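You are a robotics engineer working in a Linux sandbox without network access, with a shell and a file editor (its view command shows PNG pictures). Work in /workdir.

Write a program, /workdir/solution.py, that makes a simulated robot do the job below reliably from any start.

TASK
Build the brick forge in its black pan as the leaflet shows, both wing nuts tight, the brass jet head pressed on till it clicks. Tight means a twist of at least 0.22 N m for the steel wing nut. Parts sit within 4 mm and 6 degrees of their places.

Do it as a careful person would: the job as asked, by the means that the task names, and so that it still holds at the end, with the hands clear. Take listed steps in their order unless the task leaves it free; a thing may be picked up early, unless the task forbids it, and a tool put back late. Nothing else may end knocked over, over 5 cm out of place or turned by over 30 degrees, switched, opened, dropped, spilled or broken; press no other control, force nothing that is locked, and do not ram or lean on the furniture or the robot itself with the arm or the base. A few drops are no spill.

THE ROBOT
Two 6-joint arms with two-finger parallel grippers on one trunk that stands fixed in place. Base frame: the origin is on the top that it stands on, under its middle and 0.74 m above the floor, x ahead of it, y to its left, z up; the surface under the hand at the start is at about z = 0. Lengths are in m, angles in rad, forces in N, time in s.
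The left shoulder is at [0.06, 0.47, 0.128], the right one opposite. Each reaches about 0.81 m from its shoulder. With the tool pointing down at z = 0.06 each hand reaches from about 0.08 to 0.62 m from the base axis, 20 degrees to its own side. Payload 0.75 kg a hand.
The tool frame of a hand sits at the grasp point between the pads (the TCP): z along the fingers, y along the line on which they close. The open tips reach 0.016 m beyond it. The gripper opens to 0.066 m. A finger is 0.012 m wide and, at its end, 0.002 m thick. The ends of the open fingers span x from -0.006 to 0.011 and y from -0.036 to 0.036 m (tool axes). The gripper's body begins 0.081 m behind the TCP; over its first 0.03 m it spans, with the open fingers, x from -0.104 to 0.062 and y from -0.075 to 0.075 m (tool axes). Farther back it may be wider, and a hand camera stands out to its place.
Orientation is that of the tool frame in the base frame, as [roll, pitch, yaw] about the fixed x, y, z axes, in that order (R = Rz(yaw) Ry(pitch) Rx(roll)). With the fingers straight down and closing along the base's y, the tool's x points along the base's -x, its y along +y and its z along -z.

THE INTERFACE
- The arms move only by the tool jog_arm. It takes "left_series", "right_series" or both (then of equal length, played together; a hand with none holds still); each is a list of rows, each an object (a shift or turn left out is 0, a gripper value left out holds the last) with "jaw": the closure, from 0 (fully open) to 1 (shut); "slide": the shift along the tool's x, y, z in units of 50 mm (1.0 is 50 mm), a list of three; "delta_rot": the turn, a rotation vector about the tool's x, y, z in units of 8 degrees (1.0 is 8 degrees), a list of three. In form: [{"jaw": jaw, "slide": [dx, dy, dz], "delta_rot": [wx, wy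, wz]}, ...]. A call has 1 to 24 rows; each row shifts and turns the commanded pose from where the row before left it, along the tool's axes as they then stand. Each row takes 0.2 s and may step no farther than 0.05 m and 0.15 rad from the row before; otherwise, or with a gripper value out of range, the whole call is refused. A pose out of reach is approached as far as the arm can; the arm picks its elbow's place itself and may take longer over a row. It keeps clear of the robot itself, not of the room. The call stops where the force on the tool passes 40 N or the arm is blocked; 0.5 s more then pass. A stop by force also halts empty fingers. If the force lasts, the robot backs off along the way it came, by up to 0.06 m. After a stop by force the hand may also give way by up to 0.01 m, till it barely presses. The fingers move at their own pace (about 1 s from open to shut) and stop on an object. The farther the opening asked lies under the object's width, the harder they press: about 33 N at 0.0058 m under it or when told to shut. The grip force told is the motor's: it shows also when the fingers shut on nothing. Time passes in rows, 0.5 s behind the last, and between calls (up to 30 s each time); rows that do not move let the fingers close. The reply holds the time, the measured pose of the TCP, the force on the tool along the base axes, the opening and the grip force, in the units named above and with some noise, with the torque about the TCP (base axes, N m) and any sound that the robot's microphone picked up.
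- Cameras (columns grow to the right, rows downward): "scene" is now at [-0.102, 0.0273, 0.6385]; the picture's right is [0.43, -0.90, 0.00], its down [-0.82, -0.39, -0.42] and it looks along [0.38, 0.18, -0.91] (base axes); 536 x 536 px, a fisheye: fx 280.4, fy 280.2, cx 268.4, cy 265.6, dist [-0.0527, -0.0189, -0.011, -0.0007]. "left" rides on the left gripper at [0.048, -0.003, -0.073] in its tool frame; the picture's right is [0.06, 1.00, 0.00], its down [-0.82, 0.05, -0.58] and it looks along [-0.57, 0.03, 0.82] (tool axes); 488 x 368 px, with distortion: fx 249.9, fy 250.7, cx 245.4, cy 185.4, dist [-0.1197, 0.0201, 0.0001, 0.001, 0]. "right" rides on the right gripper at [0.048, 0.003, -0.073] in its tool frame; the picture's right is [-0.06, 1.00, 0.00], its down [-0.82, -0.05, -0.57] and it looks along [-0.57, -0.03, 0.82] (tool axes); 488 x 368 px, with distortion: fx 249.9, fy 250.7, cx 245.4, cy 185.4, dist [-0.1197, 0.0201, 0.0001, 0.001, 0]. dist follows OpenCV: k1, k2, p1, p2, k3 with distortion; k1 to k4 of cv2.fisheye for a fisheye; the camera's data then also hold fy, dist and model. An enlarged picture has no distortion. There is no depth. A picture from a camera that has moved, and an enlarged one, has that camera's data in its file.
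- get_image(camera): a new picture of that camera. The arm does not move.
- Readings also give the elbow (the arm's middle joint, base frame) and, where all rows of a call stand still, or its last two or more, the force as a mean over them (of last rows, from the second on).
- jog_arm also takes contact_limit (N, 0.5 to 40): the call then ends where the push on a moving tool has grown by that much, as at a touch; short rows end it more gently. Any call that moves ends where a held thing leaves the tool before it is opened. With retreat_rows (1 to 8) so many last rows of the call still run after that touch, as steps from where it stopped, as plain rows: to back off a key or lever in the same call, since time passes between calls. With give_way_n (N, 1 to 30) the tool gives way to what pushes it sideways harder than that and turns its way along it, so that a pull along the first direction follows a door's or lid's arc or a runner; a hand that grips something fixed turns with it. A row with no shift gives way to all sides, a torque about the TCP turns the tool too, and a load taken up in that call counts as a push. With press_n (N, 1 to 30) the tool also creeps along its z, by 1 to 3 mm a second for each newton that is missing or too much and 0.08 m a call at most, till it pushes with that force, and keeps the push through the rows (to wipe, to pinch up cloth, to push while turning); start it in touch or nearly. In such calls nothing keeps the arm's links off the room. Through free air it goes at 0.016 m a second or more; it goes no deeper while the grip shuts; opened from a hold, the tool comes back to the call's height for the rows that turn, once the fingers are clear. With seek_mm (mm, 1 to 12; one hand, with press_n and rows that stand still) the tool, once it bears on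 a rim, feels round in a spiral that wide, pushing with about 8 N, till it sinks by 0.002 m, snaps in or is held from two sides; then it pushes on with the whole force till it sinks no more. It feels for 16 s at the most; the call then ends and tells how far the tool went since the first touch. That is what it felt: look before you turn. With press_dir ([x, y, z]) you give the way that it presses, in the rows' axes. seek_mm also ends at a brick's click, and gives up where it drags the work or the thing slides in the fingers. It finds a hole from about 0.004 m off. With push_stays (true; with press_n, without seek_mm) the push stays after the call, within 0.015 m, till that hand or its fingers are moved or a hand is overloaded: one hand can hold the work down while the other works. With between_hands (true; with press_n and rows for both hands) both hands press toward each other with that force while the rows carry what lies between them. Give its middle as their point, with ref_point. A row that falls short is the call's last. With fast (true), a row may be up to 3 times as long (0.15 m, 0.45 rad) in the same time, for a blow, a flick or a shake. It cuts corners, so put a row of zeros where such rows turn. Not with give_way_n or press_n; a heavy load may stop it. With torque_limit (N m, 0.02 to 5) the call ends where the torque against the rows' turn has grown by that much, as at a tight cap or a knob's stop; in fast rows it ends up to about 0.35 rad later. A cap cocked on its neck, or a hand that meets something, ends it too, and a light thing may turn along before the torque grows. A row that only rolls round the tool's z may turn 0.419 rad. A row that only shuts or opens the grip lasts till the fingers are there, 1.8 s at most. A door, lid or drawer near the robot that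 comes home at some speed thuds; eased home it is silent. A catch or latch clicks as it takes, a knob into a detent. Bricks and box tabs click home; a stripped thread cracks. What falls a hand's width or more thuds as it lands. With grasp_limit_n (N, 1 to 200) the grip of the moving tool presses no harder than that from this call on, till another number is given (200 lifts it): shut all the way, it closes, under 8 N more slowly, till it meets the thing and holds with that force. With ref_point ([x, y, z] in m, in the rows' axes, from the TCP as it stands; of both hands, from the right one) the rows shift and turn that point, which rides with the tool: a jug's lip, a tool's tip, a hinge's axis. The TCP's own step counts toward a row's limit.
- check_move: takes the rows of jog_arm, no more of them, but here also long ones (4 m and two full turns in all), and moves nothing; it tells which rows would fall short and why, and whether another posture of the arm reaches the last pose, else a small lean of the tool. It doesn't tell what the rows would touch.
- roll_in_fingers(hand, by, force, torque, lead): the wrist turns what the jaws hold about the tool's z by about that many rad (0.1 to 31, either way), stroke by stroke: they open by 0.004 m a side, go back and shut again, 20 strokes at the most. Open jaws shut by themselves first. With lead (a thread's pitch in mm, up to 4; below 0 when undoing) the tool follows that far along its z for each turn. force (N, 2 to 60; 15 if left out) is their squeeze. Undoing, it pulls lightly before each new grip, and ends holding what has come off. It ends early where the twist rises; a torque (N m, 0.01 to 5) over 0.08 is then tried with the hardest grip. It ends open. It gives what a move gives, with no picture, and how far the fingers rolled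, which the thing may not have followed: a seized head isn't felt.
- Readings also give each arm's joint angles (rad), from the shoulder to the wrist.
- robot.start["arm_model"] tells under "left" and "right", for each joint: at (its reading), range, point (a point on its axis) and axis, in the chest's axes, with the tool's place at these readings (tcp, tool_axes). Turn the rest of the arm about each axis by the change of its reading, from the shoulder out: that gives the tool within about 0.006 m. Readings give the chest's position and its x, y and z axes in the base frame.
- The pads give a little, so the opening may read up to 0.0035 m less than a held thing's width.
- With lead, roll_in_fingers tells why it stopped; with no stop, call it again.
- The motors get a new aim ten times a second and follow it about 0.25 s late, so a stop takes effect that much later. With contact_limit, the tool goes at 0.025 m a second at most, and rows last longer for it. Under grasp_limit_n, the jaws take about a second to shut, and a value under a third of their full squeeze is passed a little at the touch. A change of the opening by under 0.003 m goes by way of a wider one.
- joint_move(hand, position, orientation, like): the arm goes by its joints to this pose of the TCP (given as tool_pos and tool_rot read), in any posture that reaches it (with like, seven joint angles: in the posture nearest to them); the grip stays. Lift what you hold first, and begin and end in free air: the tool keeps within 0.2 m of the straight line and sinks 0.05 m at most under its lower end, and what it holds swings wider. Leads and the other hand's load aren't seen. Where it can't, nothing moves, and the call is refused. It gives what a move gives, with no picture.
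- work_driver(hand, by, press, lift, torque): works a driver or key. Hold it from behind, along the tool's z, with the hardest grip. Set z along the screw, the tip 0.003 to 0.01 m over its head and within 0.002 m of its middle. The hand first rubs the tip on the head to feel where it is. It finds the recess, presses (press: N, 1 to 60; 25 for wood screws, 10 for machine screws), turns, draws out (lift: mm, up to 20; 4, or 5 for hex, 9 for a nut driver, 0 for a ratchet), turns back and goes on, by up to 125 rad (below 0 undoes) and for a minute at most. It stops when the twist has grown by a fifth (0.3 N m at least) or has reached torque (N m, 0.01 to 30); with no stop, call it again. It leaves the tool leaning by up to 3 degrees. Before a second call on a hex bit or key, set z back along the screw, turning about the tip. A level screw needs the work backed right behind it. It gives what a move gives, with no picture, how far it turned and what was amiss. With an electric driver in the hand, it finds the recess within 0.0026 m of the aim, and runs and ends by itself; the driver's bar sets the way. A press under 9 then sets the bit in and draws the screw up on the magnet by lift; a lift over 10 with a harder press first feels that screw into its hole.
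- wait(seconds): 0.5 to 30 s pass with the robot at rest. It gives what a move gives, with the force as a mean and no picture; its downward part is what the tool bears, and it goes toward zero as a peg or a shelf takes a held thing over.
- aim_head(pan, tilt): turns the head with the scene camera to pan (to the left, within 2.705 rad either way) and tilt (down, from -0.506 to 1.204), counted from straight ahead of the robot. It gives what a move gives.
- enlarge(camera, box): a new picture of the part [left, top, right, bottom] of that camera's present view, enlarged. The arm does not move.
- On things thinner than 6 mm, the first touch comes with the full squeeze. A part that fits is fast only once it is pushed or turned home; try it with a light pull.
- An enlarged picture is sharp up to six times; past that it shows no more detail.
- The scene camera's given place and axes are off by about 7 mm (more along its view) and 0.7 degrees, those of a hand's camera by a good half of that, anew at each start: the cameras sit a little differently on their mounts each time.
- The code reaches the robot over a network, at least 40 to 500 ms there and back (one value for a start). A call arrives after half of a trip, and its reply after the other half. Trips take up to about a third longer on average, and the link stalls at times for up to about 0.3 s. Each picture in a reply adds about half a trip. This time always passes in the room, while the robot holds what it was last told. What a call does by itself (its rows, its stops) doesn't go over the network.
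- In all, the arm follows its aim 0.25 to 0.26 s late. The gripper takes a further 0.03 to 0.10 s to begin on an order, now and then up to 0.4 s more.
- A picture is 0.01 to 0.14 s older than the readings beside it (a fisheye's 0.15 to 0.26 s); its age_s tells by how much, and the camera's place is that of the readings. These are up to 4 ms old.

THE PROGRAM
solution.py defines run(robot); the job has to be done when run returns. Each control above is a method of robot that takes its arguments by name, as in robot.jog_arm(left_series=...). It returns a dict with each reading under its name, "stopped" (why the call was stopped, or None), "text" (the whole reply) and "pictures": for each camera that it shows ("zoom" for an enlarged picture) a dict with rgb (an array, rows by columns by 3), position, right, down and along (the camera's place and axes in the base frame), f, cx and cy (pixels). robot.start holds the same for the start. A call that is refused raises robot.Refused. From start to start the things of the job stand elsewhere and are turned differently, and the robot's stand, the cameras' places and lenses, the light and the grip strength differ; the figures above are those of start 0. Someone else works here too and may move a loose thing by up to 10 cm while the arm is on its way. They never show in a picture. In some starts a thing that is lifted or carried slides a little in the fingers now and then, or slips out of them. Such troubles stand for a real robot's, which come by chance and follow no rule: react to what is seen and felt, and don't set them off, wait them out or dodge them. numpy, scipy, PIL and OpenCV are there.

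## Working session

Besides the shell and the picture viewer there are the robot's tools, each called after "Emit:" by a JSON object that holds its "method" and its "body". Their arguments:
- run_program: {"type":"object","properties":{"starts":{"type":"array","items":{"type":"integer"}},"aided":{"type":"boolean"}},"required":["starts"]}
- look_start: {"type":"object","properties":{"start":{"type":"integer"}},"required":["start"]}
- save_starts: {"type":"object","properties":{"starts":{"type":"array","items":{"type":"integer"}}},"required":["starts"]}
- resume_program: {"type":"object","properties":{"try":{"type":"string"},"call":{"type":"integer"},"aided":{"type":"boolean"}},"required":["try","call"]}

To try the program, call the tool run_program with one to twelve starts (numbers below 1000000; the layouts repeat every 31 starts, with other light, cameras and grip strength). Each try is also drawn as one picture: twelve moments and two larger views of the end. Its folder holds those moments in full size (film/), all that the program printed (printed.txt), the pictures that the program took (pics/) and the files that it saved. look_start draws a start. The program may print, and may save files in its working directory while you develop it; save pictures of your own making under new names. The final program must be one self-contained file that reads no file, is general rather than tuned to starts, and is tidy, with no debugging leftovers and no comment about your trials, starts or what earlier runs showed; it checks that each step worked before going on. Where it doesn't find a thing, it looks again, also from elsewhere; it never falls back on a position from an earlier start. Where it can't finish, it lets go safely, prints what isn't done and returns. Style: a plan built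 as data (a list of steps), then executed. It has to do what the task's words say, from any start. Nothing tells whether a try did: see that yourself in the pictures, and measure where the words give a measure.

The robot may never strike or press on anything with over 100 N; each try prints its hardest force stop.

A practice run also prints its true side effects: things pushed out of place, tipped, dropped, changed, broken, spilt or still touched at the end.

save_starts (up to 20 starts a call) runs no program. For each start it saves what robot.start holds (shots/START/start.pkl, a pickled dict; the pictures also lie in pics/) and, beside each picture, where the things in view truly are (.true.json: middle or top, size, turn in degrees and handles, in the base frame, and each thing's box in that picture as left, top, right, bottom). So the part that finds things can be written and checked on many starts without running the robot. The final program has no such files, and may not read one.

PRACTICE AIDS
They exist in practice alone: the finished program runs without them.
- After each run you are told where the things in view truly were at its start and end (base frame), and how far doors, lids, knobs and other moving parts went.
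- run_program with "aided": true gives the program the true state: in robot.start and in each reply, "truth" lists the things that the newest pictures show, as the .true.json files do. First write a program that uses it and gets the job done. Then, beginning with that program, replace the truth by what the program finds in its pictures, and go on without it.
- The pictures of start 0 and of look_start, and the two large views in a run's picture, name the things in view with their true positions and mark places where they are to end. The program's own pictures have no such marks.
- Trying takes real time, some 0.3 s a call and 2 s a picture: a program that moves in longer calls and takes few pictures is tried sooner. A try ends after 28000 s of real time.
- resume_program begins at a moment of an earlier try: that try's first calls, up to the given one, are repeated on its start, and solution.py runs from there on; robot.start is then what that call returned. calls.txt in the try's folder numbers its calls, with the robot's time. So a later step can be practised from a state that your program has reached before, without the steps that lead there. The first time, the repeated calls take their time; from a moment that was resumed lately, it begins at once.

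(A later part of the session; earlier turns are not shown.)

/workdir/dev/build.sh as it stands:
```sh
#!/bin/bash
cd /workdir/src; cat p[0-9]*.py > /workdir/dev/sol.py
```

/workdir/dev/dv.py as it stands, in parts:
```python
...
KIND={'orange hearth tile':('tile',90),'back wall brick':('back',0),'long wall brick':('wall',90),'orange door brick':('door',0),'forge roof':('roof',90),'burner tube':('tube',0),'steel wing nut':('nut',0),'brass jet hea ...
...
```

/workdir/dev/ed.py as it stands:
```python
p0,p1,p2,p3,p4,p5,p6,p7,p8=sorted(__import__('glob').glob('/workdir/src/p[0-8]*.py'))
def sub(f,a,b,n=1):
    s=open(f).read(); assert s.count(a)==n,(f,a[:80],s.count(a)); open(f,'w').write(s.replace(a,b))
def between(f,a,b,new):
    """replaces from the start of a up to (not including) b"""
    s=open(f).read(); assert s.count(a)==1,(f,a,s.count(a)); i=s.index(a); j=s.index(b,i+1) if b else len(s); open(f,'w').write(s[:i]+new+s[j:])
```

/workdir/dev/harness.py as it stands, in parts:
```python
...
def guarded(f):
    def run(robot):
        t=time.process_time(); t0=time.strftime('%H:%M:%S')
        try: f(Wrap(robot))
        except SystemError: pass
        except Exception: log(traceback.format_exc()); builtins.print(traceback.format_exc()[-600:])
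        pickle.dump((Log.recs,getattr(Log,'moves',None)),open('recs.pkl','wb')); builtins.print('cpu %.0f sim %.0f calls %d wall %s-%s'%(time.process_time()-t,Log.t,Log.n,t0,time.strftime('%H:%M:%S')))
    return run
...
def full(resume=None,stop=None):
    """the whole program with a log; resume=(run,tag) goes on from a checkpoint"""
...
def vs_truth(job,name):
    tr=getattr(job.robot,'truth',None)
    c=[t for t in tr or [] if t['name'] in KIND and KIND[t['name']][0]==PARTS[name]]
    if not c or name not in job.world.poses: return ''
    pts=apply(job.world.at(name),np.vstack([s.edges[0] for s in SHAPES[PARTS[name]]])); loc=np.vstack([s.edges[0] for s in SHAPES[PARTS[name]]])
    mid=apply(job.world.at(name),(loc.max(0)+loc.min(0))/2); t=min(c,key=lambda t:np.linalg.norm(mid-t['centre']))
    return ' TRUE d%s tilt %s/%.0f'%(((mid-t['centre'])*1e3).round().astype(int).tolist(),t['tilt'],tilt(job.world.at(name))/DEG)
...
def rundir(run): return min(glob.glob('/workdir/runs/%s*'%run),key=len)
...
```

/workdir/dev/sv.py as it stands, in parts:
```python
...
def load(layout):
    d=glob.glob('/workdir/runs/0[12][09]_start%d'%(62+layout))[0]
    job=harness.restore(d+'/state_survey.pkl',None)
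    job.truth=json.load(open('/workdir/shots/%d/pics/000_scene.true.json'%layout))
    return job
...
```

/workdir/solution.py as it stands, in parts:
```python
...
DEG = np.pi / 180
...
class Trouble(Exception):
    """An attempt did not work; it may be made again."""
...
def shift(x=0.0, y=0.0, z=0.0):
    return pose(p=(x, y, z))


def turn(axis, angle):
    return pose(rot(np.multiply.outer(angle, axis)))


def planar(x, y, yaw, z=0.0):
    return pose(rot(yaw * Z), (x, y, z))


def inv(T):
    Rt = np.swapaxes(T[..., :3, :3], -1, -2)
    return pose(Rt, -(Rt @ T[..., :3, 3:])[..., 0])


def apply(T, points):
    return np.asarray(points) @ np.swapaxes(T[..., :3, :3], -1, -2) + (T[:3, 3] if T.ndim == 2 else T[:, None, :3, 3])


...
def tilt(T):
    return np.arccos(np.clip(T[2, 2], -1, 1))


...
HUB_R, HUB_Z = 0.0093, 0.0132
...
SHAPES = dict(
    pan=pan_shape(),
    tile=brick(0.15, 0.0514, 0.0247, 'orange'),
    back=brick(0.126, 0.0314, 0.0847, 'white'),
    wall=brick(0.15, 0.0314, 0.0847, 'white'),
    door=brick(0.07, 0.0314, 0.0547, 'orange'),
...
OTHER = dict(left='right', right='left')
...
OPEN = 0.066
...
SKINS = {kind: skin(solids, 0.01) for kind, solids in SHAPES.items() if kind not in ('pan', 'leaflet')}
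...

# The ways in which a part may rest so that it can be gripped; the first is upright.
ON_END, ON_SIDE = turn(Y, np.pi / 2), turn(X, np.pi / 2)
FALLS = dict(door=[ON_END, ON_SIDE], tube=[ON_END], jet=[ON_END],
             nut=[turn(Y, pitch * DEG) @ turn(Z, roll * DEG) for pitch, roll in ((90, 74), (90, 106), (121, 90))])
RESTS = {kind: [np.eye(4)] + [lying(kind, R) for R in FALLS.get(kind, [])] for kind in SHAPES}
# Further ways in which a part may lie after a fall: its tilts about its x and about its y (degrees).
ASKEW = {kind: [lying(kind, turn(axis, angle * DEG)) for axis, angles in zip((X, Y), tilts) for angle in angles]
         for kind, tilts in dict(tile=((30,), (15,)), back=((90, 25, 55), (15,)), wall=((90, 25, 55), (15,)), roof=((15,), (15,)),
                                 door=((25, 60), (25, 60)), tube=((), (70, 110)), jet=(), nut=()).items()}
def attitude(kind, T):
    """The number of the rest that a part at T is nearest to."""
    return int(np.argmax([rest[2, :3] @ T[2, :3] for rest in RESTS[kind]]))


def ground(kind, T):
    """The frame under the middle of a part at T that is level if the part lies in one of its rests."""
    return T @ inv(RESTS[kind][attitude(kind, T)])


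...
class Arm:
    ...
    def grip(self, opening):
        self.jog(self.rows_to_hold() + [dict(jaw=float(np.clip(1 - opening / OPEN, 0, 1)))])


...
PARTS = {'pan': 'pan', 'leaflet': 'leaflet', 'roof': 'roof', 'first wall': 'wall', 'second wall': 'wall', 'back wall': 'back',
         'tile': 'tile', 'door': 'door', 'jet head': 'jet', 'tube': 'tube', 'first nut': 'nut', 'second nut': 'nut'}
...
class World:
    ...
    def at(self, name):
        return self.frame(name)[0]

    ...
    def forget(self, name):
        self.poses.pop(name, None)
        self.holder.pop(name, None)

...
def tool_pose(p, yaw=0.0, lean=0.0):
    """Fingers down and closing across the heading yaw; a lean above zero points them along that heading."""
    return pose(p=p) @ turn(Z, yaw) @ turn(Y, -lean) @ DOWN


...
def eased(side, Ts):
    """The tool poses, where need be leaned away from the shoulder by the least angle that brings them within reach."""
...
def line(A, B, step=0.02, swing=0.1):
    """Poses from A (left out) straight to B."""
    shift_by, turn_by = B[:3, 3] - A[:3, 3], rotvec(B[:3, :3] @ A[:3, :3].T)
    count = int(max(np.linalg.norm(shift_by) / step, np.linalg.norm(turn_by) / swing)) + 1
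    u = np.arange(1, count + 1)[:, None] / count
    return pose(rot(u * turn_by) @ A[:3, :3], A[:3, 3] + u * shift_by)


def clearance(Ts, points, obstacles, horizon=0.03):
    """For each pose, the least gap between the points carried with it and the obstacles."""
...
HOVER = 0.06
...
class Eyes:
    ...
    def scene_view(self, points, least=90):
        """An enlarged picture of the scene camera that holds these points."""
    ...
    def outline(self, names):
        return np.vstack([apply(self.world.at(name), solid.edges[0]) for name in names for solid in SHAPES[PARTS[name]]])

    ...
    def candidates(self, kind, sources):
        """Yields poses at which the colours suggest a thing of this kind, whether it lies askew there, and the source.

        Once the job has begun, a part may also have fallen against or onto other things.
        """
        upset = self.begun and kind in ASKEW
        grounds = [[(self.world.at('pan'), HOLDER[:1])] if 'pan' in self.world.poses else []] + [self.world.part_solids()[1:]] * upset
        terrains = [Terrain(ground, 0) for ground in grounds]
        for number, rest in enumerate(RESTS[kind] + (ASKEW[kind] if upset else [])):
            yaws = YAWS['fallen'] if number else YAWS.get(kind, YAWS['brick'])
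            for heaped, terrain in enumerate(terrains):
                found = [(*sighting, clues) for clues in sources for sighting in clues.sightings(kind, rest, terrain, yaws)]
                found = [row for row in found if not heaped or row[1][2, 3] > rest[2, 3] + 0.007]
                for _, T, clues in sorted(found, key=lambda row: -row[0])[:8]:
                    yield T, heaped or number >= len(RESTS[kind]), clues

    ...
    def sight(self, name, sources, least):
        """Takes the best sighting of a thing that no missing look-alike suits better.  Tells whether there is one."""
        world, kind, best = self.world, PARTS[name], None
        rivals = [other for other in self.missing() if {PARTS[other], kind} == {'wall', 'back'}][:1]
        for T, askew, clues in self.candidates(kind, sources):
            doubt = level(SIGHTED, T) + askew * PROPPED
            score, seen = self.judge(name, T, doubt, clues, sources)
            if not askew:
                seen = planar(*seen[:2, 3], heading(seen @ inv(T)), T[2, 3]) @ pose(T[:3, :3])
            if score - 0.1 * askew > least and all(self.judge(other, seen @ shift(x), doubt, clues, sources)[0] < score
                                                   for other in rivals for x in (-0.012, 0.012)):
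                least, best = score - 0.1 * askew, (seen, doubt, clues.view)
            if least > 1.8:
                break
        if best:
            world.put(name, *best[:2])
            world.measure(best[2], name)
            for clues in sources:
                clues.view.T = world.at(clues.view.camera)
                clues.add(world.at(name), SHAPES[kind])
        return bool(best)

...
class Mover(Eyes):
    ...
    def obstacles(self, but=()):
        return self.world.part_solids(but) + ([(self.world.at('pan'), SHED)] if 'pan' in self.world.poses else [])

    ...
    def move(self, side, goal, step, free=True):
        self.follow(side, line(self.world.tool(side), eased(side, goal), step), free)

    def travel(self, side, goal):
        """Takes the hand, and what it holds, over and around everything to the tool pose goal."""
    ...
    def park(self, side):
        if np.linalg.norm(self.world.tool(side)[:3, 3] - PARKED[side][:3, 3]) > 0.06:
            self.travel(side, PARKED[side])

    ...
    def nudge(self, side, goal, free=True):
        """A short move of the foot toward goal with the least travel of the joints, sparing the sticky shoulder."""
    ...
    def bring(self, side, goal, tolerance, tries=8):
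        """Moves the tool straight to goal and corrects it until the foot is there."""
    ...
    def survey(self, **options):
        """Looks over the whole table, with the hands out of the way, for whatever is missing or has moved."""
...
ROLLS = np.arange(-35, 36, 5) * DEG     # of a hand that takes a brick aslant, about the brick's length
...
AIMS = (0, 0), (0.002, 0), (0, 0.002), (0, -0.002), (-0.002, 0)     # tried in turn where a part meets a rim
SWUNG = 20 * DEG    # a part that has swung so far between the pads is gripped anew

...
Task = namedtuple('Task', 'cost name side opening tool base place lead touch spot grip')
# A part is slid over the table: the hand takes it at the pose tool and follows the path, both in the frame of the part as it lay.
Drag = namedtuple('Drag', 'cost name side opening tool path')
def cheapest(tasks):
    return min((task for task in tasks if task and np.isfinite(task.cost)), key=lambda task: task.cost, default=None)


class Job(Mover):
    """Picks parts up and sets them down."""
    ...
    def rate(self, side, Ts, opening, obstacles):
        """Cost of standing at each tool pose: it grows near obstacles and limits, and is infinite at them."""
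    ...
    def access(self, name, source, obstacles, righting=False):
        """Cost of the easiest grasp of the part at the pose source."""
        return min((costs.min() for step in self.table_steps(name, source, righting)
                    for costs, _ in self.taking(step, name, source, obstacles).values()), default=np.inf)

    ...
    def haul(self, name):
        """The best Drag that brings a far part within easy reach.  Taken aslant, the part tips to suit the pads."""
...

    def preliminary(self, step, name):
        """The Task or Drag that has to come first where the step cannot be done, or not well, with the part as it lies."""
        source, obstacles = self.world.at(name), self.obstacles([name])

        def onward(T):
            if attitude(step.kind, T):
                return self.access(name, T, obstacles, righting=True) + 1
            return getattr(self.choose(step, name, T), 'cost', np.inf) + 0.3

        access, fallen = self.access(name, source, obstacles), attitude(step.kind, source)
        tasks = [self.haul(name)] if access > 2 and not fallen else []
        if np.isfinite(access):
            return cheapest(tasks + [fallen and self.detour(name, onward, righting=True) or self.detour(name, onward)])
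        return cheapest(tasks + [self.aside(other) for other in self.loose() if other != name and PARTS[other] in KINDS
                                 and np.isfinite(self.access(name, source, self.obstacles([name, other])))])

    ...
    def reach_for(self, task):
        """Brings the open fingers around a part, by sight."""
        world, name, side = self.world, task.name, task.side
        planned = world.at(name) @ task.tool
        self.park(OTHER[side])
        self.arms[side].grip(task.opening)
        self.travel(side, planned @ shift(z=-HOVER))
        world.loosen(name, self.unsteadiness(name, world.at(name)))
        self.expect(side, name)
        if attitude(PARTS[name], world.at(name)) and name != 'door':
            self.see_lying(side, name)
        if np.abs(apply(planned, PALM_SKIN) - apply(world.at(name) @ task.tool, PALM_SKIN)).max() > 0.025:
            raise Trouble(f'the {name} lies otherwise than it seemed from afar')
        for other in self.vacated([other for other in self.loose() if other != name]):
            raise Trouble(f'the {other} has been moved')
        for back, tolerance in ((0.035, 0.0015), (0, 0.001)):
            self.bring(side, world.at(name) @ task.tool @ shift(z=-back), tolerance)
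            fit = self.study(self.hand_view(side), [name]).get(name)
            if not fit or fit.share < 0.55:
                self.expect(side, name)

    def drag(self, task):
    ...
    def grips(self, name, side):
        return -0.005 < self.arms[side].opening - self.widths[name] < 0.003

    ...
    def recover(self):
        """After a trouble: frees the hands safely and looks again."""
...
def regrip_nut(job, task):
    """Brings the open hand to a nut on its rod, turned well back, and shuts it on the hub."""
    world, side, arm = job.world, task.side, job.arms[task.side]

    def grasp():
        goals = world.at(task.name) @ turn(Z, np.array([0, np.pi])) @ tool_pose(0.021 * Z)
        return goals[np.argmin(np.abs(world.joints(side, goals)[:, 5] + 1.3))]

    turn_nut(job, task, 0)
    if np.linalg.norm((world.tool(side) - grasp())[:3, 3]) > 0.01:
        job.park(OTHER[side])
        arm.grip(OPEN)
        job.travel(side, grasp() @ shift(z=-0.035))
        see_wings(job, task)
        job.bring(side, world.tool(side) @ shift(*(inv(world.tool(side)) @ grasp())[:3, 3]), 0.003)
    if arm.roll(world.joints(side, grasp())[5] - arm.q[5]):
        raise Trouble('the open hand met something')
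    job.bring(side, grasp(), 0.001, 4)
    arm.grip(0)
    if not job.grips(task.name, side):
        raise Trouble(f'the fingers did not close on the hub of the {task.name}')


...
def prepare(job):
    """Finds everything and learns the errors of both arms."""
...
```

```bash
cd /workdir/dev && cat > e52.py <<'EOF'
from ed import *
sub(p8,'''    job.bring(side, grasp(), 0.001, 4)
    arm.grip(0)
    if not job.grips(task.name, side):
        raise Trouble(f'the fingers did not close on the hub of the {task.name}')
''','''    higher = 0
    for _ in range(4):
        job.bring(side, shift(z=higher) @ grasp(), 0.001, 4)
        arm.grip(0)
        if job.grips(task.name, side):
            return
        higher += 0.003 * np.sign(arm.opening - 2 * HUB_R)      # the strap is wider than the hub, the wings are thinner
        arm.grip(OPEN)
        job.nudge(side, shift(z=higher) @ grasp())
    raise Trouble(f'the fingers did not close on the hub of the {task.name}')
''')
sub(p1,"# The ways in which a part may rest so that it can be gripped; the first is upright.","# The ways in which a part may rest on the table; the first is upright.")
sub(p1,"FALLS = dict(door=[ON_END, ON_SIDE], tube","FALLS = dict(back=[ON_SIDE], wall=[ON_SIDE], door=[ON_END, ON_SIDE], tube")
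sub(p1,"back=((90, 25, 55), (15,)), wall=((90, 25, 55), (15,))","back=((25, 55), (15,)), wall=((25, 55), (15,))")
sub(p1,'''RESTS = {kind''','''WALLS = {'back', 'wall'}        # they look alike and, lying flat, are too wide for the fingers
RESTS = {kind''')
sub(p7,"if {PARTS[other], kind} == {'wall', 'back'}]","if {PARTS[other], kind} == WALLS]")
sub(p7,'''        for number, rest in enumerate(RESTS[kind] + (ASKEW[kind] if upset else [])):
''','''        rests = RESTS[kind] + ASKEW[kind] if upset else RESTS[kind][:1] if kind in WALLS else RESTS[kind]
        for number, rest in enumerate(rests):
''')
sub(p7,"if attitude(PARTS[name], world.at(name)) and name != 'door':","if attitude(PARTS[name], world.at(name)) and PARTS[name] in ('nut', 'tube', 'jet'):")
sub(p7,'''SWUNG = 20 * DEG ''','''# The way of fingertips that stand a flat wall up: outward and upward from its lower edge, and their lean (degrees).
UPENDING = (-0.005, 0.034, 0), (-0.005, 0.02, 0), (0.014, 0.021, 10), (0.019, 0.016, 20), (0.019, 0.005, 30)
SWUNG = 20 * DEG ''')
sub(p7,"# A part is slid over the table: the hand","# A part is slid or rolled over the table: the hand")
sub(p7,'''    def preliminary(self, step, name):
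''','''    def upend(self, name, obstacles):
        """The best Drag that stands a flat wall up: the shut fingers press on a long edge and roll it down to the table."""
        kind, source, drags = PARTS[name], self.world.at(name), []
        for side, edge, yaw, roll in itertools.product(self.arms, (-1, 1), (0, np.pi), ROLLS[1::2]):
            pivot = ground(kind, source) @ turn(Z, edge * np.pi / 2) @ shift(SHAPES[kind][0].half[2])
            tips = turn(X, roll) @ tool_pose(0.005 * X, yaw) @ shift(-0.0037, 0, -0.016)
            Ts = np.array([pivot @ shift(x, 0, z) @ turn(Y, lean * DEG) @ tips for x, z, lean in UPENDING])
            cost = self.rate(side, np.vstack([Ts, eased(side, Ts[[0, -1]] @ shift(z=-HOVER))]), 0, obstacles).max()
            if np.isfinite(cost) and clearance(pivot @ planar(0.012, 0, np.pi / 2)[None], SKINS[kind], obstacles)[0] > 0.002:
                path = inv(source) @ np.vstack([line(A, B, 0.002) for A, B in zip(Ts, Ts[1:])])
                drags.append(Drag(1 + cost + abs(roll) + 0.3 * (not yaw), name, side, 0, inv(source) @ Ts[0], path))
        return cheapest(drags)

    def preliminary(self, step, name):
''')
sub(p7,'''        access, fallen = self.access(name, source, obstacles), attitude(step.kind, source)
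        tasks = [self.haul(name)] if access > 2 and not fallen else []
''','''        access, fallen = self.access(name, source, obstacles), attitude(step.kind, source)
        if fallen and step.kind in WALLS:
            return self.upend(name, obstacles)
        tasks = [self.haul(name)] if access > 2 and not fallen else []
''')
EOF
python e52.py && cd .. && bash dev/build.sh && cat > dev/run_upend.py <<'EOF'
import sys; sys.path.insert(0,'/workdir/dev')
from harness import *
full()
def true_of(job,name,near):
    c=[t for t in job.robot.truth if t['name'] in KIND and KIND[t['name']][0]==PARTS[name]]
    t=min(c,key=lambda t:np.linalg.norm(near-t['centre'])) if c else None
    return t and (t['centre'],t['yaw'],t['tilt'])
def knock(job,name):
    w=job.world; T=w.at(name); obs=job.obstacles([name]); best=[]
    for side in job.arms:
      for s in (-1,1):
        for yaw in (0,np.pi/2,np.pi,-np.pi/2):
            Ts=np.array([T@tool_pose(np.array([0,s*y,z]),yaw) for y,z in ((-0.035,0.125),(-0.035,0.088),(0.03,0.092),(0.03,0.125))])
            c=job.rate(side,Ts,0,obs).max()-30*clearance((T@shift(0,s*0.06)@RESTS[PARTS[name]][1])[None],SKINS[PARTS[name]],obs)[0]
            best.append((c,side,Ts))
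    c,side,Ts=min(best,key=lambda r:r[0])
    if c>0: return False
    job.park(OTHER[side]); job.arms[side].grip(0); job.travel(side,Ts[0])
    for G in Ts[1:]: job.move(side,G,0.01,free=False)
    job.arms[side].grip(OPEN)
    w.forget(name); job.survey(); return True
def go(robot):
    job=Job(robot); sol.prepare(job); w=job.world; t0=time.time(); done=0
    for name in [n for n in PARTS if PARTS[n] in sol.WALLS]:
        try:
            if done>=2: break
            was=w.at(name)[:3,3]
            if not knock(job,name): continue
            done+=1
            for k in range(3):
                if name not in w.poses: job.survey()
                if name not in w.poses: sol.print(name,'NOT FOUND',true_of(job,name,was)); break
                job.scene_view(job.outline([name]))
                sol.print(name,'att',attitude(PARTS[name],w.at(name)),true_of(job,name,was),vs_truth(job,name))
                if not attitude(PARTS[name],w.at(name)) or k==2: break
                d=job.upend(name,job.obstacles([name]))
                if not d: sol.print('no upend'); break
                G=w.at(name)@d.tool; sol.print('upend',d.side,'cost %.2f'%d.cost,'tilt %.0f'%(180-tilt(G)/DEG))
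                job.drag(d)
        except Trouble as e:
            sol.print('trouble',e); job.recover()
run=guarded(go)
EOF
cp dev/run_upend.py solution.py; grep -n "^from\|^import" dev/dv.py; python - <<'EOF'
import sys; sys.path.insert(0,'/workdir/dev')
from harness import *
job,_=pickle.load(open(rundir('050')+'/state_1.pkl','rb'))
w=job.world
for n in PARTS:
    if PARTS[n] in sol.WALLS:
        w.poses[n]=w.poses[n]@RESTS[PARTS[n]][1]; t=time.time()
        d=job.upend(n,job.obstacles([n])); print(n,w.at(n)[:3,3].round(3),d and (d.cost,d.side,len(d.path)),time.time()-t)
        if d:
            for T in [d.tool,d.path[-1]]:
                G=inv(ground(PARTS[n],w.at(n)))@w.at(n)@T; print(apply(G,np.array([[-0.0012,0,0.016],[0.0087,0,0.016],[0,0,-0.1]])).round(4).tolist())
EOF
```

```text
2:import pickle,time,json,glob,os
3:import numpy as np, cv2
4:from sheet import sheet
5:import sol
6:from sol import *
first wall [0.37 0.31 0.01] None 0.1515054702758789
second wall [0.38 0.32 0.01] (np.float64(1.0), 'left', 30) 0.11412262916564941
[[0.0, -0.0374, 0.034], [0.0, -0.0473, 0.034], [0.0, -0.0386, 0.15]]
[[-0.0, -0.0614, 0.005], [-0.0, -0.07, 0.0], [0.0, -0.1205, 0.1048]]
back wall [0.58 0.28 0.01] (np.float64(2.010042861797251), 'left', 30) 0.11594867706298828
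[[-0.0, -0.0374, 0.034], [-0.0, -0.0473, 0.034], [-0.058, -0.0386, 0.1345]]
[[-0.0, -0.0614, 0.005], [-0.0, -0.07, 0.0], [-0.058, -0.1127, 0.0913]]
```

Emit:
{"method": "run_program", "body": {"starts": [321,322,325,326,327,329,330,332], "aided": true}}

```text
start 321: the program ran to its end; ended at 284 s after 160 calls; force stops 1, the hardest at 48 N; side effects: none; picture: runs/053_start321/film.png
truly, at the start (base frame, m): orange hearth tile middle [0.144, 0.065, 0.013], turned -173.0 degrees; back wall brick middle [0.551, 0.024, 0.043], turned 107.0 degrees; long wall brick middle [0.185, 0.26, 0.043], turned 23.0 degrees; long wall brick middle [0.393, 0.331, 0.043], turned -147.0 degrees; orange door brick middle [0.086, -0.241, 0.028], turned -144.0 degrees; forge roof middle [0.38, -0.236, 0.031], turned 98.0 degrees; burner tube middle [0.352, -0.414, 0.058], turned 93.0 degrees; steel wing nut middle [0.21, -0.08, 0.013], turned 21.0 degrees; steel wing nut middle [0.382, 0.191, 0.013], turned 74.0 degrees; brass jet head middle [0.126, -0.356, 0.027], turned 32.0 degrees; leaflet middle [0.607, -0.315, 0.133], turned -87.0 degrees
truly, at the end (base frame, m): orange hearth tile middle [0.144, 0.065, 0.013], turned -173.0 degrees; back wall brick middle [0.551, 0.024, 0.043], turned 107.0 degrees; long wall brick middle [0.235, 0.281, 0.016], turned 25.0 degrees; long wall brick middle [0.401, 0.336, 0.043], turned -146.0 degrees; orange door brick middle [0.086, -0.241, 0.028], turned -144.0 degrees; forge roof middle [0.38, -0.236, 0.031], turned 98.0 degrees; burner tube middle [0.352, -0.414, 0.058], turned 93.0 degrees; steel wing nut middle [0.21, -0.08, 0.013], turned 21.0 degrees; steel wing nut middle [0.382, 0.191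, 0.013], turned 74.0 degrees; brass jet head middle [0.126, -0.356, 0.027], turned 32.0 degrees; leaflet middle [0.607, -0.315, 0.133], turned -87.0 degrees
[90] first wall att 1 ([0.439, 0.361, 0.016], -147.0, 90)  TRUE d[10, -7, -1] tilt 90/90
[90] upend left cost 1.00 tilt 0
[112] first wall att 0 ([0.401, 0.336, 0.043], -146.0, 0)  TRUE d[10, -7, -1] tilt 0/0
[133] second wall att 1 ([0.235, 0.282, 0.016], 23.0, 90)  TRUE d[8, -5, -1] tilt 90/90
[133] upend left cost 1.00 tilt 0
[146] trouble the left arm was stopped in row 8 (left hand): the force on the tool passed its limit at 48 N (the readings are from after the stop); the commanded pose is now the measured one
cpu 52 sim 282 calls 160 wall 17:04:27-17:11:02

start 322: the program ran to its end; ended at 191 s after 90 calls; force stops 0; side effects: none; picture: runs/053_start322/film.png
truly, at the start (base frame, m): orange hearth tile middle [0.401, 0.181, 0.013], turned -13.0 degrees; back wall brick middle [0.272, 0.212, 0.043], turned -174.0 degrees; long wall brick middle [0.096, 0.246, 0.043], turned -55.0 degrees; long wall brick middle [0.233, 0.462, 0.043], turned -160.0 degrees; orange door brick middle [0.181, -0.113, 0.028], turned -31.0 degrees; forge roof middle [0.376, -0.197, 0.031], turned -4.0 degrees; burner tube middle [0.196, -0.23, 0.058], turned 42.0 degrees; steel wing nut middle [0.151, 0.092, 0.013], turned -102.0 degrees; steel wing nut middle [0.382, 0.437, 0.013], turned -8.0 degrees; brass jet head middle [0.404, -0.366, 0.027], turned -167.0 degrees; leaflet middle [0.62, -0.286, 0.133], turned -93.0 degrees
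truly, at the end (base frame, m): orange hearth tile middle [0.401, 0.181, 0.013], turned -13.0 degrees; back wall brick middle [0.271, 0.281, 0.016], turned 179.0 degrees; long wall brick middle [0.096, 0.246, 0.043], turned -55.0 degrees; long wall brick middle [0.233, 0.462, 0.043], turned -160.0 degrees; orange door brick middle [0.181, -0.113, 0.028], turned -31.0 degrees; forge roof middle [0.376, -0.197, 0.031], turned -4.0 degrees; burner tube middle [0.196, -0.23, 0.058], turned 42.0 degrees; steel wing nut middle [0.151, 0.092, 0.013], turned -102.0 degrees; steel wing nut middle [0.382, 0.437, 0.013], turned -8.0 degrees; brass jet head middle [0.404, -0.366, 0.027], turned -167.0 degrees
[50] back wall att 1 ([0.265, 0.27, 0.016], -174.0, 90)  TRUE d[-3, -5, -1] tilt 90/90
[50] upend left cost 1.30 tilt 0
[69] back wall att 1 ([0.268, 0.275, 0.016], -177.0, 90)  TRUE d[-3, -5, -1] tilt 90/90
[69] upend left cost 1.26 tilt 0
[90] back wall att 1 ([0.271, 0.281, 0.016], 179.0, 90)  TRUE d[-2, -5, -1] tilt 90/90
cpu 39 sim 185 calls 90 wall 17:04:07-17:08:54

start 325: the program ran to its end; ended at 168 s after 95 calls; force stops 1, the hardest at 56 N; side effects: none; picture: runs/053_start325/film.png
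truly, at the start (base frame, m): orange hearth tile middle [0.138, 0.095, 0.013], turned 78.0 degrees; back wall brick middle [0.395, 0.298, 0.043], turned 10.0 degrees; long wall brick middle [0.222, 0.279, 0.043], turned -144.0 degrees; long wall brick middle [0.526, 0.289, 0.043], turned -14.0 degrees; orange door brick middle [0.17, -0.199, 0.028], turned 177.0 degrees; forge roof middle [0.38, -0.138, 0.031], turned 0.0 degrees; burner tube middle [0.392, -0.351, 0.058], turned 80.0 degrees; steel wing nut middle [0.525, 0.142, 0.013], turned -40.0 degrees; steel wing nut middle [0.361, 0.417, 0.013], turned -151.0 degrees; brass jet head middle [0.148, -0.263, 0.027], turned -30.0 degrees; leaflet middle [0.621, -0.215, 0.133], turned -89.0 degrees
truly, at the end (base frame, m): orange hearth tile middle [0.138, 0.095, 0.013], turned 78.0 degrees; back wall brick middle [0.395, 0.298, 0.043], turned 10.0 degrees; long wall brick middle [0.178, 0.247, 0.016], turned -119.0 degrees; long wall brick middle [0.578, 0.276, 0.016], turned -14.0 degrees; orange door brick middle [0.17, -0.199, 0.028], turned 177.0 degrees; forge roof middle [0.38, -0.138, 0.031], turned 0.0 degrees; burner tube middle [0.392, -0.351, 0.058], turned 80.0 degrees; steel wing nut middle [0.525, 0.142, 0.013], turned -40.0 degrees; steel wing nut middle [0.361, 0.417, 0.013], turned -151.0 degrees; brass jet head middle [0.148, -0.263, 0.027], turned -30.0 degrees
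[50] first wall att 1 ([0.178, 0.247, 0.016], -144.0, 90)  TRUE d[-1, 3, -1] tilt 90/90
[50] upend left cost 1.03 tilt 0
[63] trouble the left arm was stopped in row 7 (left hand): the force on the tool passed its limit at 56 N (the readings are from after the stop); the commanded pose is now the measured one
[95] second wall att 1 ([0.578, 0.276, 0.016], -14.0, 90)  TRUE d[0, 1, -1] tilt 90/90
[95] no upend
cpu 42 sim 161 calls 95 wall 17:04:08-17:08:54

start 326: the program ran to its end; ended at 185 s after 91 calls; force stops 0; side effects: none; picture: runs/053_start326/film.png
truly, at the start (base frame, m): orange hearth tile middle [0.355, 0.293, 0.013], turned -93.0 degrees; back wall brick middle [0.546, 0.198, 0.043], turned 12.0 degrees; long wall brick middle [0.165, 0.071, 0.043], turned -130.0 degrees; long wall brick middle [0.06, 0.211, 0.043], turned -89.0 degrees; orange door brick middle [0.172, -0.266, 0.028], turned 61.0 degrees; forge roof middle [0.374, -0.256, 0.031], turned -168.0 degrees; burner tube middle [0.428, -0.408, 0.058], turned -164.0 degrees; steel wing nut middle [0.256, 0.381, 0.013], turned -172.0 degrees; steel wing nut middle [0.282, 0.155, 0.013], turned 103.0 degrees; brass jet head middle [0.159, -0.341, 0.027], turned 132.0 degrees; leaflet middle [0.611, -0.331, 0.133], turned -90.0 degrees
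truly, at the end (base frame, m): orange hearth tile middle [0.355, 0.293, 0.013], turned -93.0 degrees; back wall brick middle [0.546, 0.198, 0.043], turned 12.0 degrees; long wall brick middle [0.165, 0.071, 0.043], turned -130.0 degrees; long wall brick middle [0.062, 0.266, 0.016], turned -92.0 degrees; orange door brick middle [0.172, -0.266, 0.028], turned 61.0 degrees; forge roof middle [0.374, -0.256, 0.031], turned -168.0 degrees; burner tube middle [0.428, -0.408, 0.058], turned -164.0 degrees; steel wing nut middle [0.256, 0.381, 0.013], turned -172.0 degrees; steel wing nut middle [0.282, 0.155, 0.013], turned 103.0 degrees; brass jet head middle [0.159, -0.341, 0.027], turned 132.0 degrees; leaflet middle [0.611, -0.331, 0.133], turned -90.0 degrees
[49] first wall att 1 ([0.059, 0.265, 0.016], -89.0, 90)  TRUE d[2, 1, -1] tilt 90/90
[49] upend left cost 1.86 tilt 30
[71] first wall att 1 ([0.061, 0.265, 0.016], -90.0, 90)  TRUE d[-1, 0, -1] tilt 90/90
[71] upend left cost 1.87 tilt 30
[91] first wall att 1 ([0.062, 0.266, 0.016], -92.0, 90)  TRUE d[1, 1, -1] tilt 90/90
cpu 40 sim 181 calls 91 wall 17:04:24-17:09:16

start 327: the program ran to its end; ended at 190 s after 126 calls; force stops 2, the hardest at 53 N; side effects: none; picture: runs/053_start327/film.png
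truly, at the start (base frame, m): orange hearth tile middle [0.554, 0.235, 0.013], turned 163.0 degrees; back wall brick middle [0.567, 0.053, 0.043], turned 167.0 degrees; long wall brick middle [0.086, 0.176, 0.043], turned -58.0 degrees; long wall brick middle [0.276, 0.281, 0.043], turned -123.0 degrees; orange door brick middle [0.123, -0.317, 0.028], turned 105.0 degrees; forge roof middle [0.391, -0.239, 0.031], turned 172.0 degrees; burner tube middle [0.303, -0.406, 0.058], turned -44.0 degrees; steel wing nut middle [0.206, 0.139, 0.013], turned -124.0 degrees; steel wing nut middle [0.216, 0.406, 0.013], turned -115.0 degrees; brass jet head middle [0.177, -0.099, 0.027], turned -152.0 degrees; leaflet middle [0.629, -0.224, 0.133], turned -89.0 degrees
truly, at the end (base frame, m): orange hearth tile middle [0.554, 0.235, 0.013], turned 163.0 degrees; back wall brick middle [0.567, 0.053, 0.043], turned 167.0 degrees; long wall brick middle [0.057, 0.222, 0.016], turned 124.0 degrees; long wall brick middle [0.306, 0.326, 0.016], turned 145.0 degrees; orange door brick middle [0.123, -0.317, 0.028], turned 105.0 degrees; forge roof middle [0.391, -0.239, 0.031], turned 172.0 degrees; burner tube middle [0.303, -0.406, 0.058], turned -44.0 degrees; steel wing nut middle [0.206, 0.139, 0.013], turned -124.0 degrees; steel wing nut middle [0.216, 0.406, 0.013], turned -115.0 degrees; brass jet head middle [0.177, -0.099, 0.027], turned -152.0 degrees
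[50] first wall att 1 ([0.306, 0.326, 0.016], -123.0, 90)  TRUE d[-1, -3, -1] tilt 90/90
[50] upend left cost 1.00 tilt 0
[62] trouble the left arm was stopped in row 9 (left hand): the force on the tool passed its limit at 49 N (the readings are from after the stop); the commanded pose is now the measured one
[95] second wall att 1 ([0.057, 0.222, 0.016], -58.0, 90)  TRUE d[-2, -2, -1] tilt 90/90
[95] upend left cost 1.17 tilt 10
[109] trouble the left arm was stopped in row 8 (left hand): the force on the tool passed its limit at 53 N (the readings are from after the stop); the commanded pose is now the measured one
cpu 42 sim 188 calls 126 wall 17:04:24-17:09:36

start 329: the program ran to its end; ended at 233 s after 146 calls; force stops 1, the hardest at 41 N; side effects: none; picture: runs/053_start329/film.png
truly, at the start (base frame, m): orange hearth tile middle [0.365, 0.152, 0.013], turned 79.0 degrees; back wall brick middle [0.32, 0.431, 0.043], turned -7.0 degrees; long wall brick middle [0.27, 0.303, 0.043], turned -102.0 degrees; long wall brick middle [0.527, 0.231, 0.043], turned 45.0 degrees; orange door brick middle [0.192, -0.064, 0.028], turned -145.0 degrees; forge roof middle [0.4, -0.285, 0.031], turned -90.0 degrees; burner tube middle [0.318, -0.43, 0.058], turned 178.0 degrees; steel wing nut middle [0.161, 0.084, 0.013], turned 112.0 degrees; steel wing nut middle [0.037, 0.186, 0.013], turned -135.0 degrees; brass jet head middle [0.202, -0.219, 0.027], turned 84.0 degrees; leaflet middle [0.619, -0.234, 0.133], turned -93.0 degrees
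truly, at the end (base frame, m): orange hearth tile middle [0.365, 0.152, 0.013], turned 79.0 degrees; back wall brick middle [0.32, 0.431, 0.043], turned -7.0 degrees; long wall brick middle [0.281, 0.355, 0.016], turned 60.0 degrees; long wall brick middle [0.565, 0.269, 0.016], turned 50.0 degrees; orange door brick middle [0.192, -0.064, 0.028], turned -145.0 degrees; forge roof middle [0.4, -0.285, 0.031], turned -90.0 degrees; burner tube middle [0.318, -0.43, 0.058], turned 178.0 degrees; steel wing nut middle [0.161, 0.084, 0.013], turned 112.0 degrees; steel wing nut middle [0.037, 0.186, 0.013], turned -135.0 degrees; brass jet head middle [0.202, -0.219, 0.027], turned 84.0 degrees
[51] first wall att 1 ([0.565, 0.27, 0.016], 45.0, 90)  TRUE d[17, -5, -1] tilt 90/90
[51] upend left cost 1.00 tilt 0
[76] first wall att 1 ([0.565, 0.27, 0.016], 48.0, 90)  TRUE d[14, 2, -1] tilt 90/90
[76] upend left cost 1.00 tilt 0
[100] first wall att 1 ([0.565, 0.269, 0.016], 50.0, 90)  TRUE d[12, -1, -1] tilt 90/90
[119] second wall att 1 ([0.282, 0.355, 0.016], -102.0, 90)  TRUE d[11, -1, -1] tilt 90/90
[119] upend left cost 1.05 tilt 0
[132] trouble the left arm was stopped in row 10 (left hand): the force on the tool passed its limit at 41 N (the readings are from after the stop); the commanded pose is now the measured one
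cpu 47 sim 231 calls 146 wall 17:04:06-17:10:03

start 330: the program ran to its end; ended at 139 s after 79 calls; force stops 1, the hardest at 50 N; side effects: none; picture: runs/053_start330/film.png
truly, at the start (base frame, m): orange hearth tile middle [0.422, 0.326, 0.013], turned 173.0 degrees; back wall brick middle [0.606, 0.062, 0.043], turned -124.0 degrees; long wall brick middle [0.562, 0.243, 0.043], turned 156.0 degrees; long wall brick middle [0.262, 0.224, 0.043], turned 158.0 degrees; orange door brick middle [0.14, -0.344, 0.028], turned 4.0 degrees; forge roof middle [0.391, -0.286, 0.031], turned 93.0 degrees; burner tube middle [0.202, -0.18, 0.058], turned -75.0 degrees; steel wing nut middle [0.307, 0.388, 0.013], turned 178.0 degrees; steel wing nut middle [0.213, 0.007, 0.013], turned -86.0 degrees; brass jet head middle [0.34, -0.127, 0.027], turned -15.0 degrees; leaflet middle [0.611, -0.253, 0.133], turned -88.0 degrees
truly, at the end (base frame, m): orange hearth tile middle [0.422, 0.326, 0.013], turned 173.0 degrees; back wall brick middle [0.606, 0.062, 0.043], turned -124.0 degrees; long wall brick middle [0.562, 0.243, 0.043], turned 156.0 degrees; long wall brick middle [0.212, 0.244, 0.016], turned -13.0 degrees; orange door brick middle [0.14, -0.344, 0.028], turned 4.0 degrees; forge roof middle [0.391, -0.286, 0.031], turned 93.0 degrees; burner tube middle [0.202, -0.18, 0.058], turned -75.0 degrees; steel wing nut middle [0.307, 0.388, 0.013], turned 178.0 degrees; steel wing nut middle [0.213, 0.007, 0.013], turned -86.0 degrees; brass jet head middle [0.34, -0.127, 0.027], turned -15.0 degrees
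[49] second wall att 1 ([0.212, 0.245, 0.016], -22.0, 90)  TRUE d[0, 5, -1] tilt 90/90
[49] upend left cost 1.03 tilt 0
[65] trouble the left arm was stopped in row 8 (left hand): the force on the tool passed its limit at 50 N (the readings are from after the stop); the commanded pose is now the measured one
cpu 36 sim 137 calls 79 wall 17:04:08-17:08:17

start 332: the program ran to its end; ended at 229 s after 138 calls; force stops 1, the hardest at 45 N; side effects: none; picture: runs/053_start332/film.png
truly, at the start (base frame, m): orange hearth tile middle [0.364, 0.184, 0.013], turned 91.0 degrees; back wall brick middle [0.614, 0.153, 0.043], turned -138.0 degrees; long wall brick middle [0.209, 0.105, 0.043], turned -18.0 degrees; long wall brick middle [0.308, 0.33, 0.043], turned 8.0 degrees; orange door brick middle [0.168, -0.12, 0.028], turned -40.0 degrees; forge roof middle [0.375, -0.257, 0.031], turned 178.0 degrees; burner tube middle [0.11, -0.193, 0.015], turned -58.0 degrees; steel wing nut middle [0.602, 0.378, 0.013], turned -1.0 degrees; steel wing nut middle [0.095, -0.027, 0.013], turned 12.0 degrees; brass jet head middle [0.345, -0.439, 0.027], turned 114.0 degrees; leaflet middle [0.601, -0.244, 0.133], turned -88.0 degrees
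truly, at the end (base frame, m): orange hearth tile middle [0.364, 0.184, 0.013], turned 91.0 degrees; back wall brick middle [0.614, 0.153, 0.043], turned -138.0 degrees; long wall brick middle [0.173, 0.116, 0.016], turned -16.0 degrees; long wall brick middle [0.362, 0.338, 0.016], turned 1.0 degrees; orange door brick middle [0.168, -0.12, 0.028], turned -40.0 degrees; forge roof middle [0.375, -0.257, 0.031], turned 178.0 degrees; burner tube middle [0.11, -0.193, 0.015], turned -58.0 degrees; steel wing nut middle [0.602, 0.378, 0.013], turned -1.0 degrees; steel wing nut middle [0.095, -0.027, 0.013], turned 12.0 degrees; brass jet head middle [0.345, -0.439, 0.027], turned 114.0 degrees
[52] first wall att 1 ([0.156, 0.121, 0.016], -18.0, 90)  TRUE d[-3, 5, -1] tilt 90/90
[52] upend left cost 1.00 tilt 0
[72] first wall att 1 ([0.166, 0.118, 0.016], -18.0, 90)  TRUE d[-4, 4, -1] tilt 90/90
[72] upend left cost 1.00 tilt 0
[93] first wall att 1 ([0.173, 0.116, 0.016], -16.0, 90)  TRUE d[-4, 5, -1] tilt 90/90
[111] second wall att 1 ([0.362, 0.337, 0.016], 8.0, 90)  TRUE d[-3, 6, -1] tilt 90/90
[111] upend left cost 1.00 tilt 0
[123] trouble the left arm was stopped in row 9 (left hand): the force on the tool passed its limit at 45 N (the readings are from after the stop); the commanded pose is now the measured one
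cpu 53 sim 227 calls 138 wall 17:04:25-17:10:25
```

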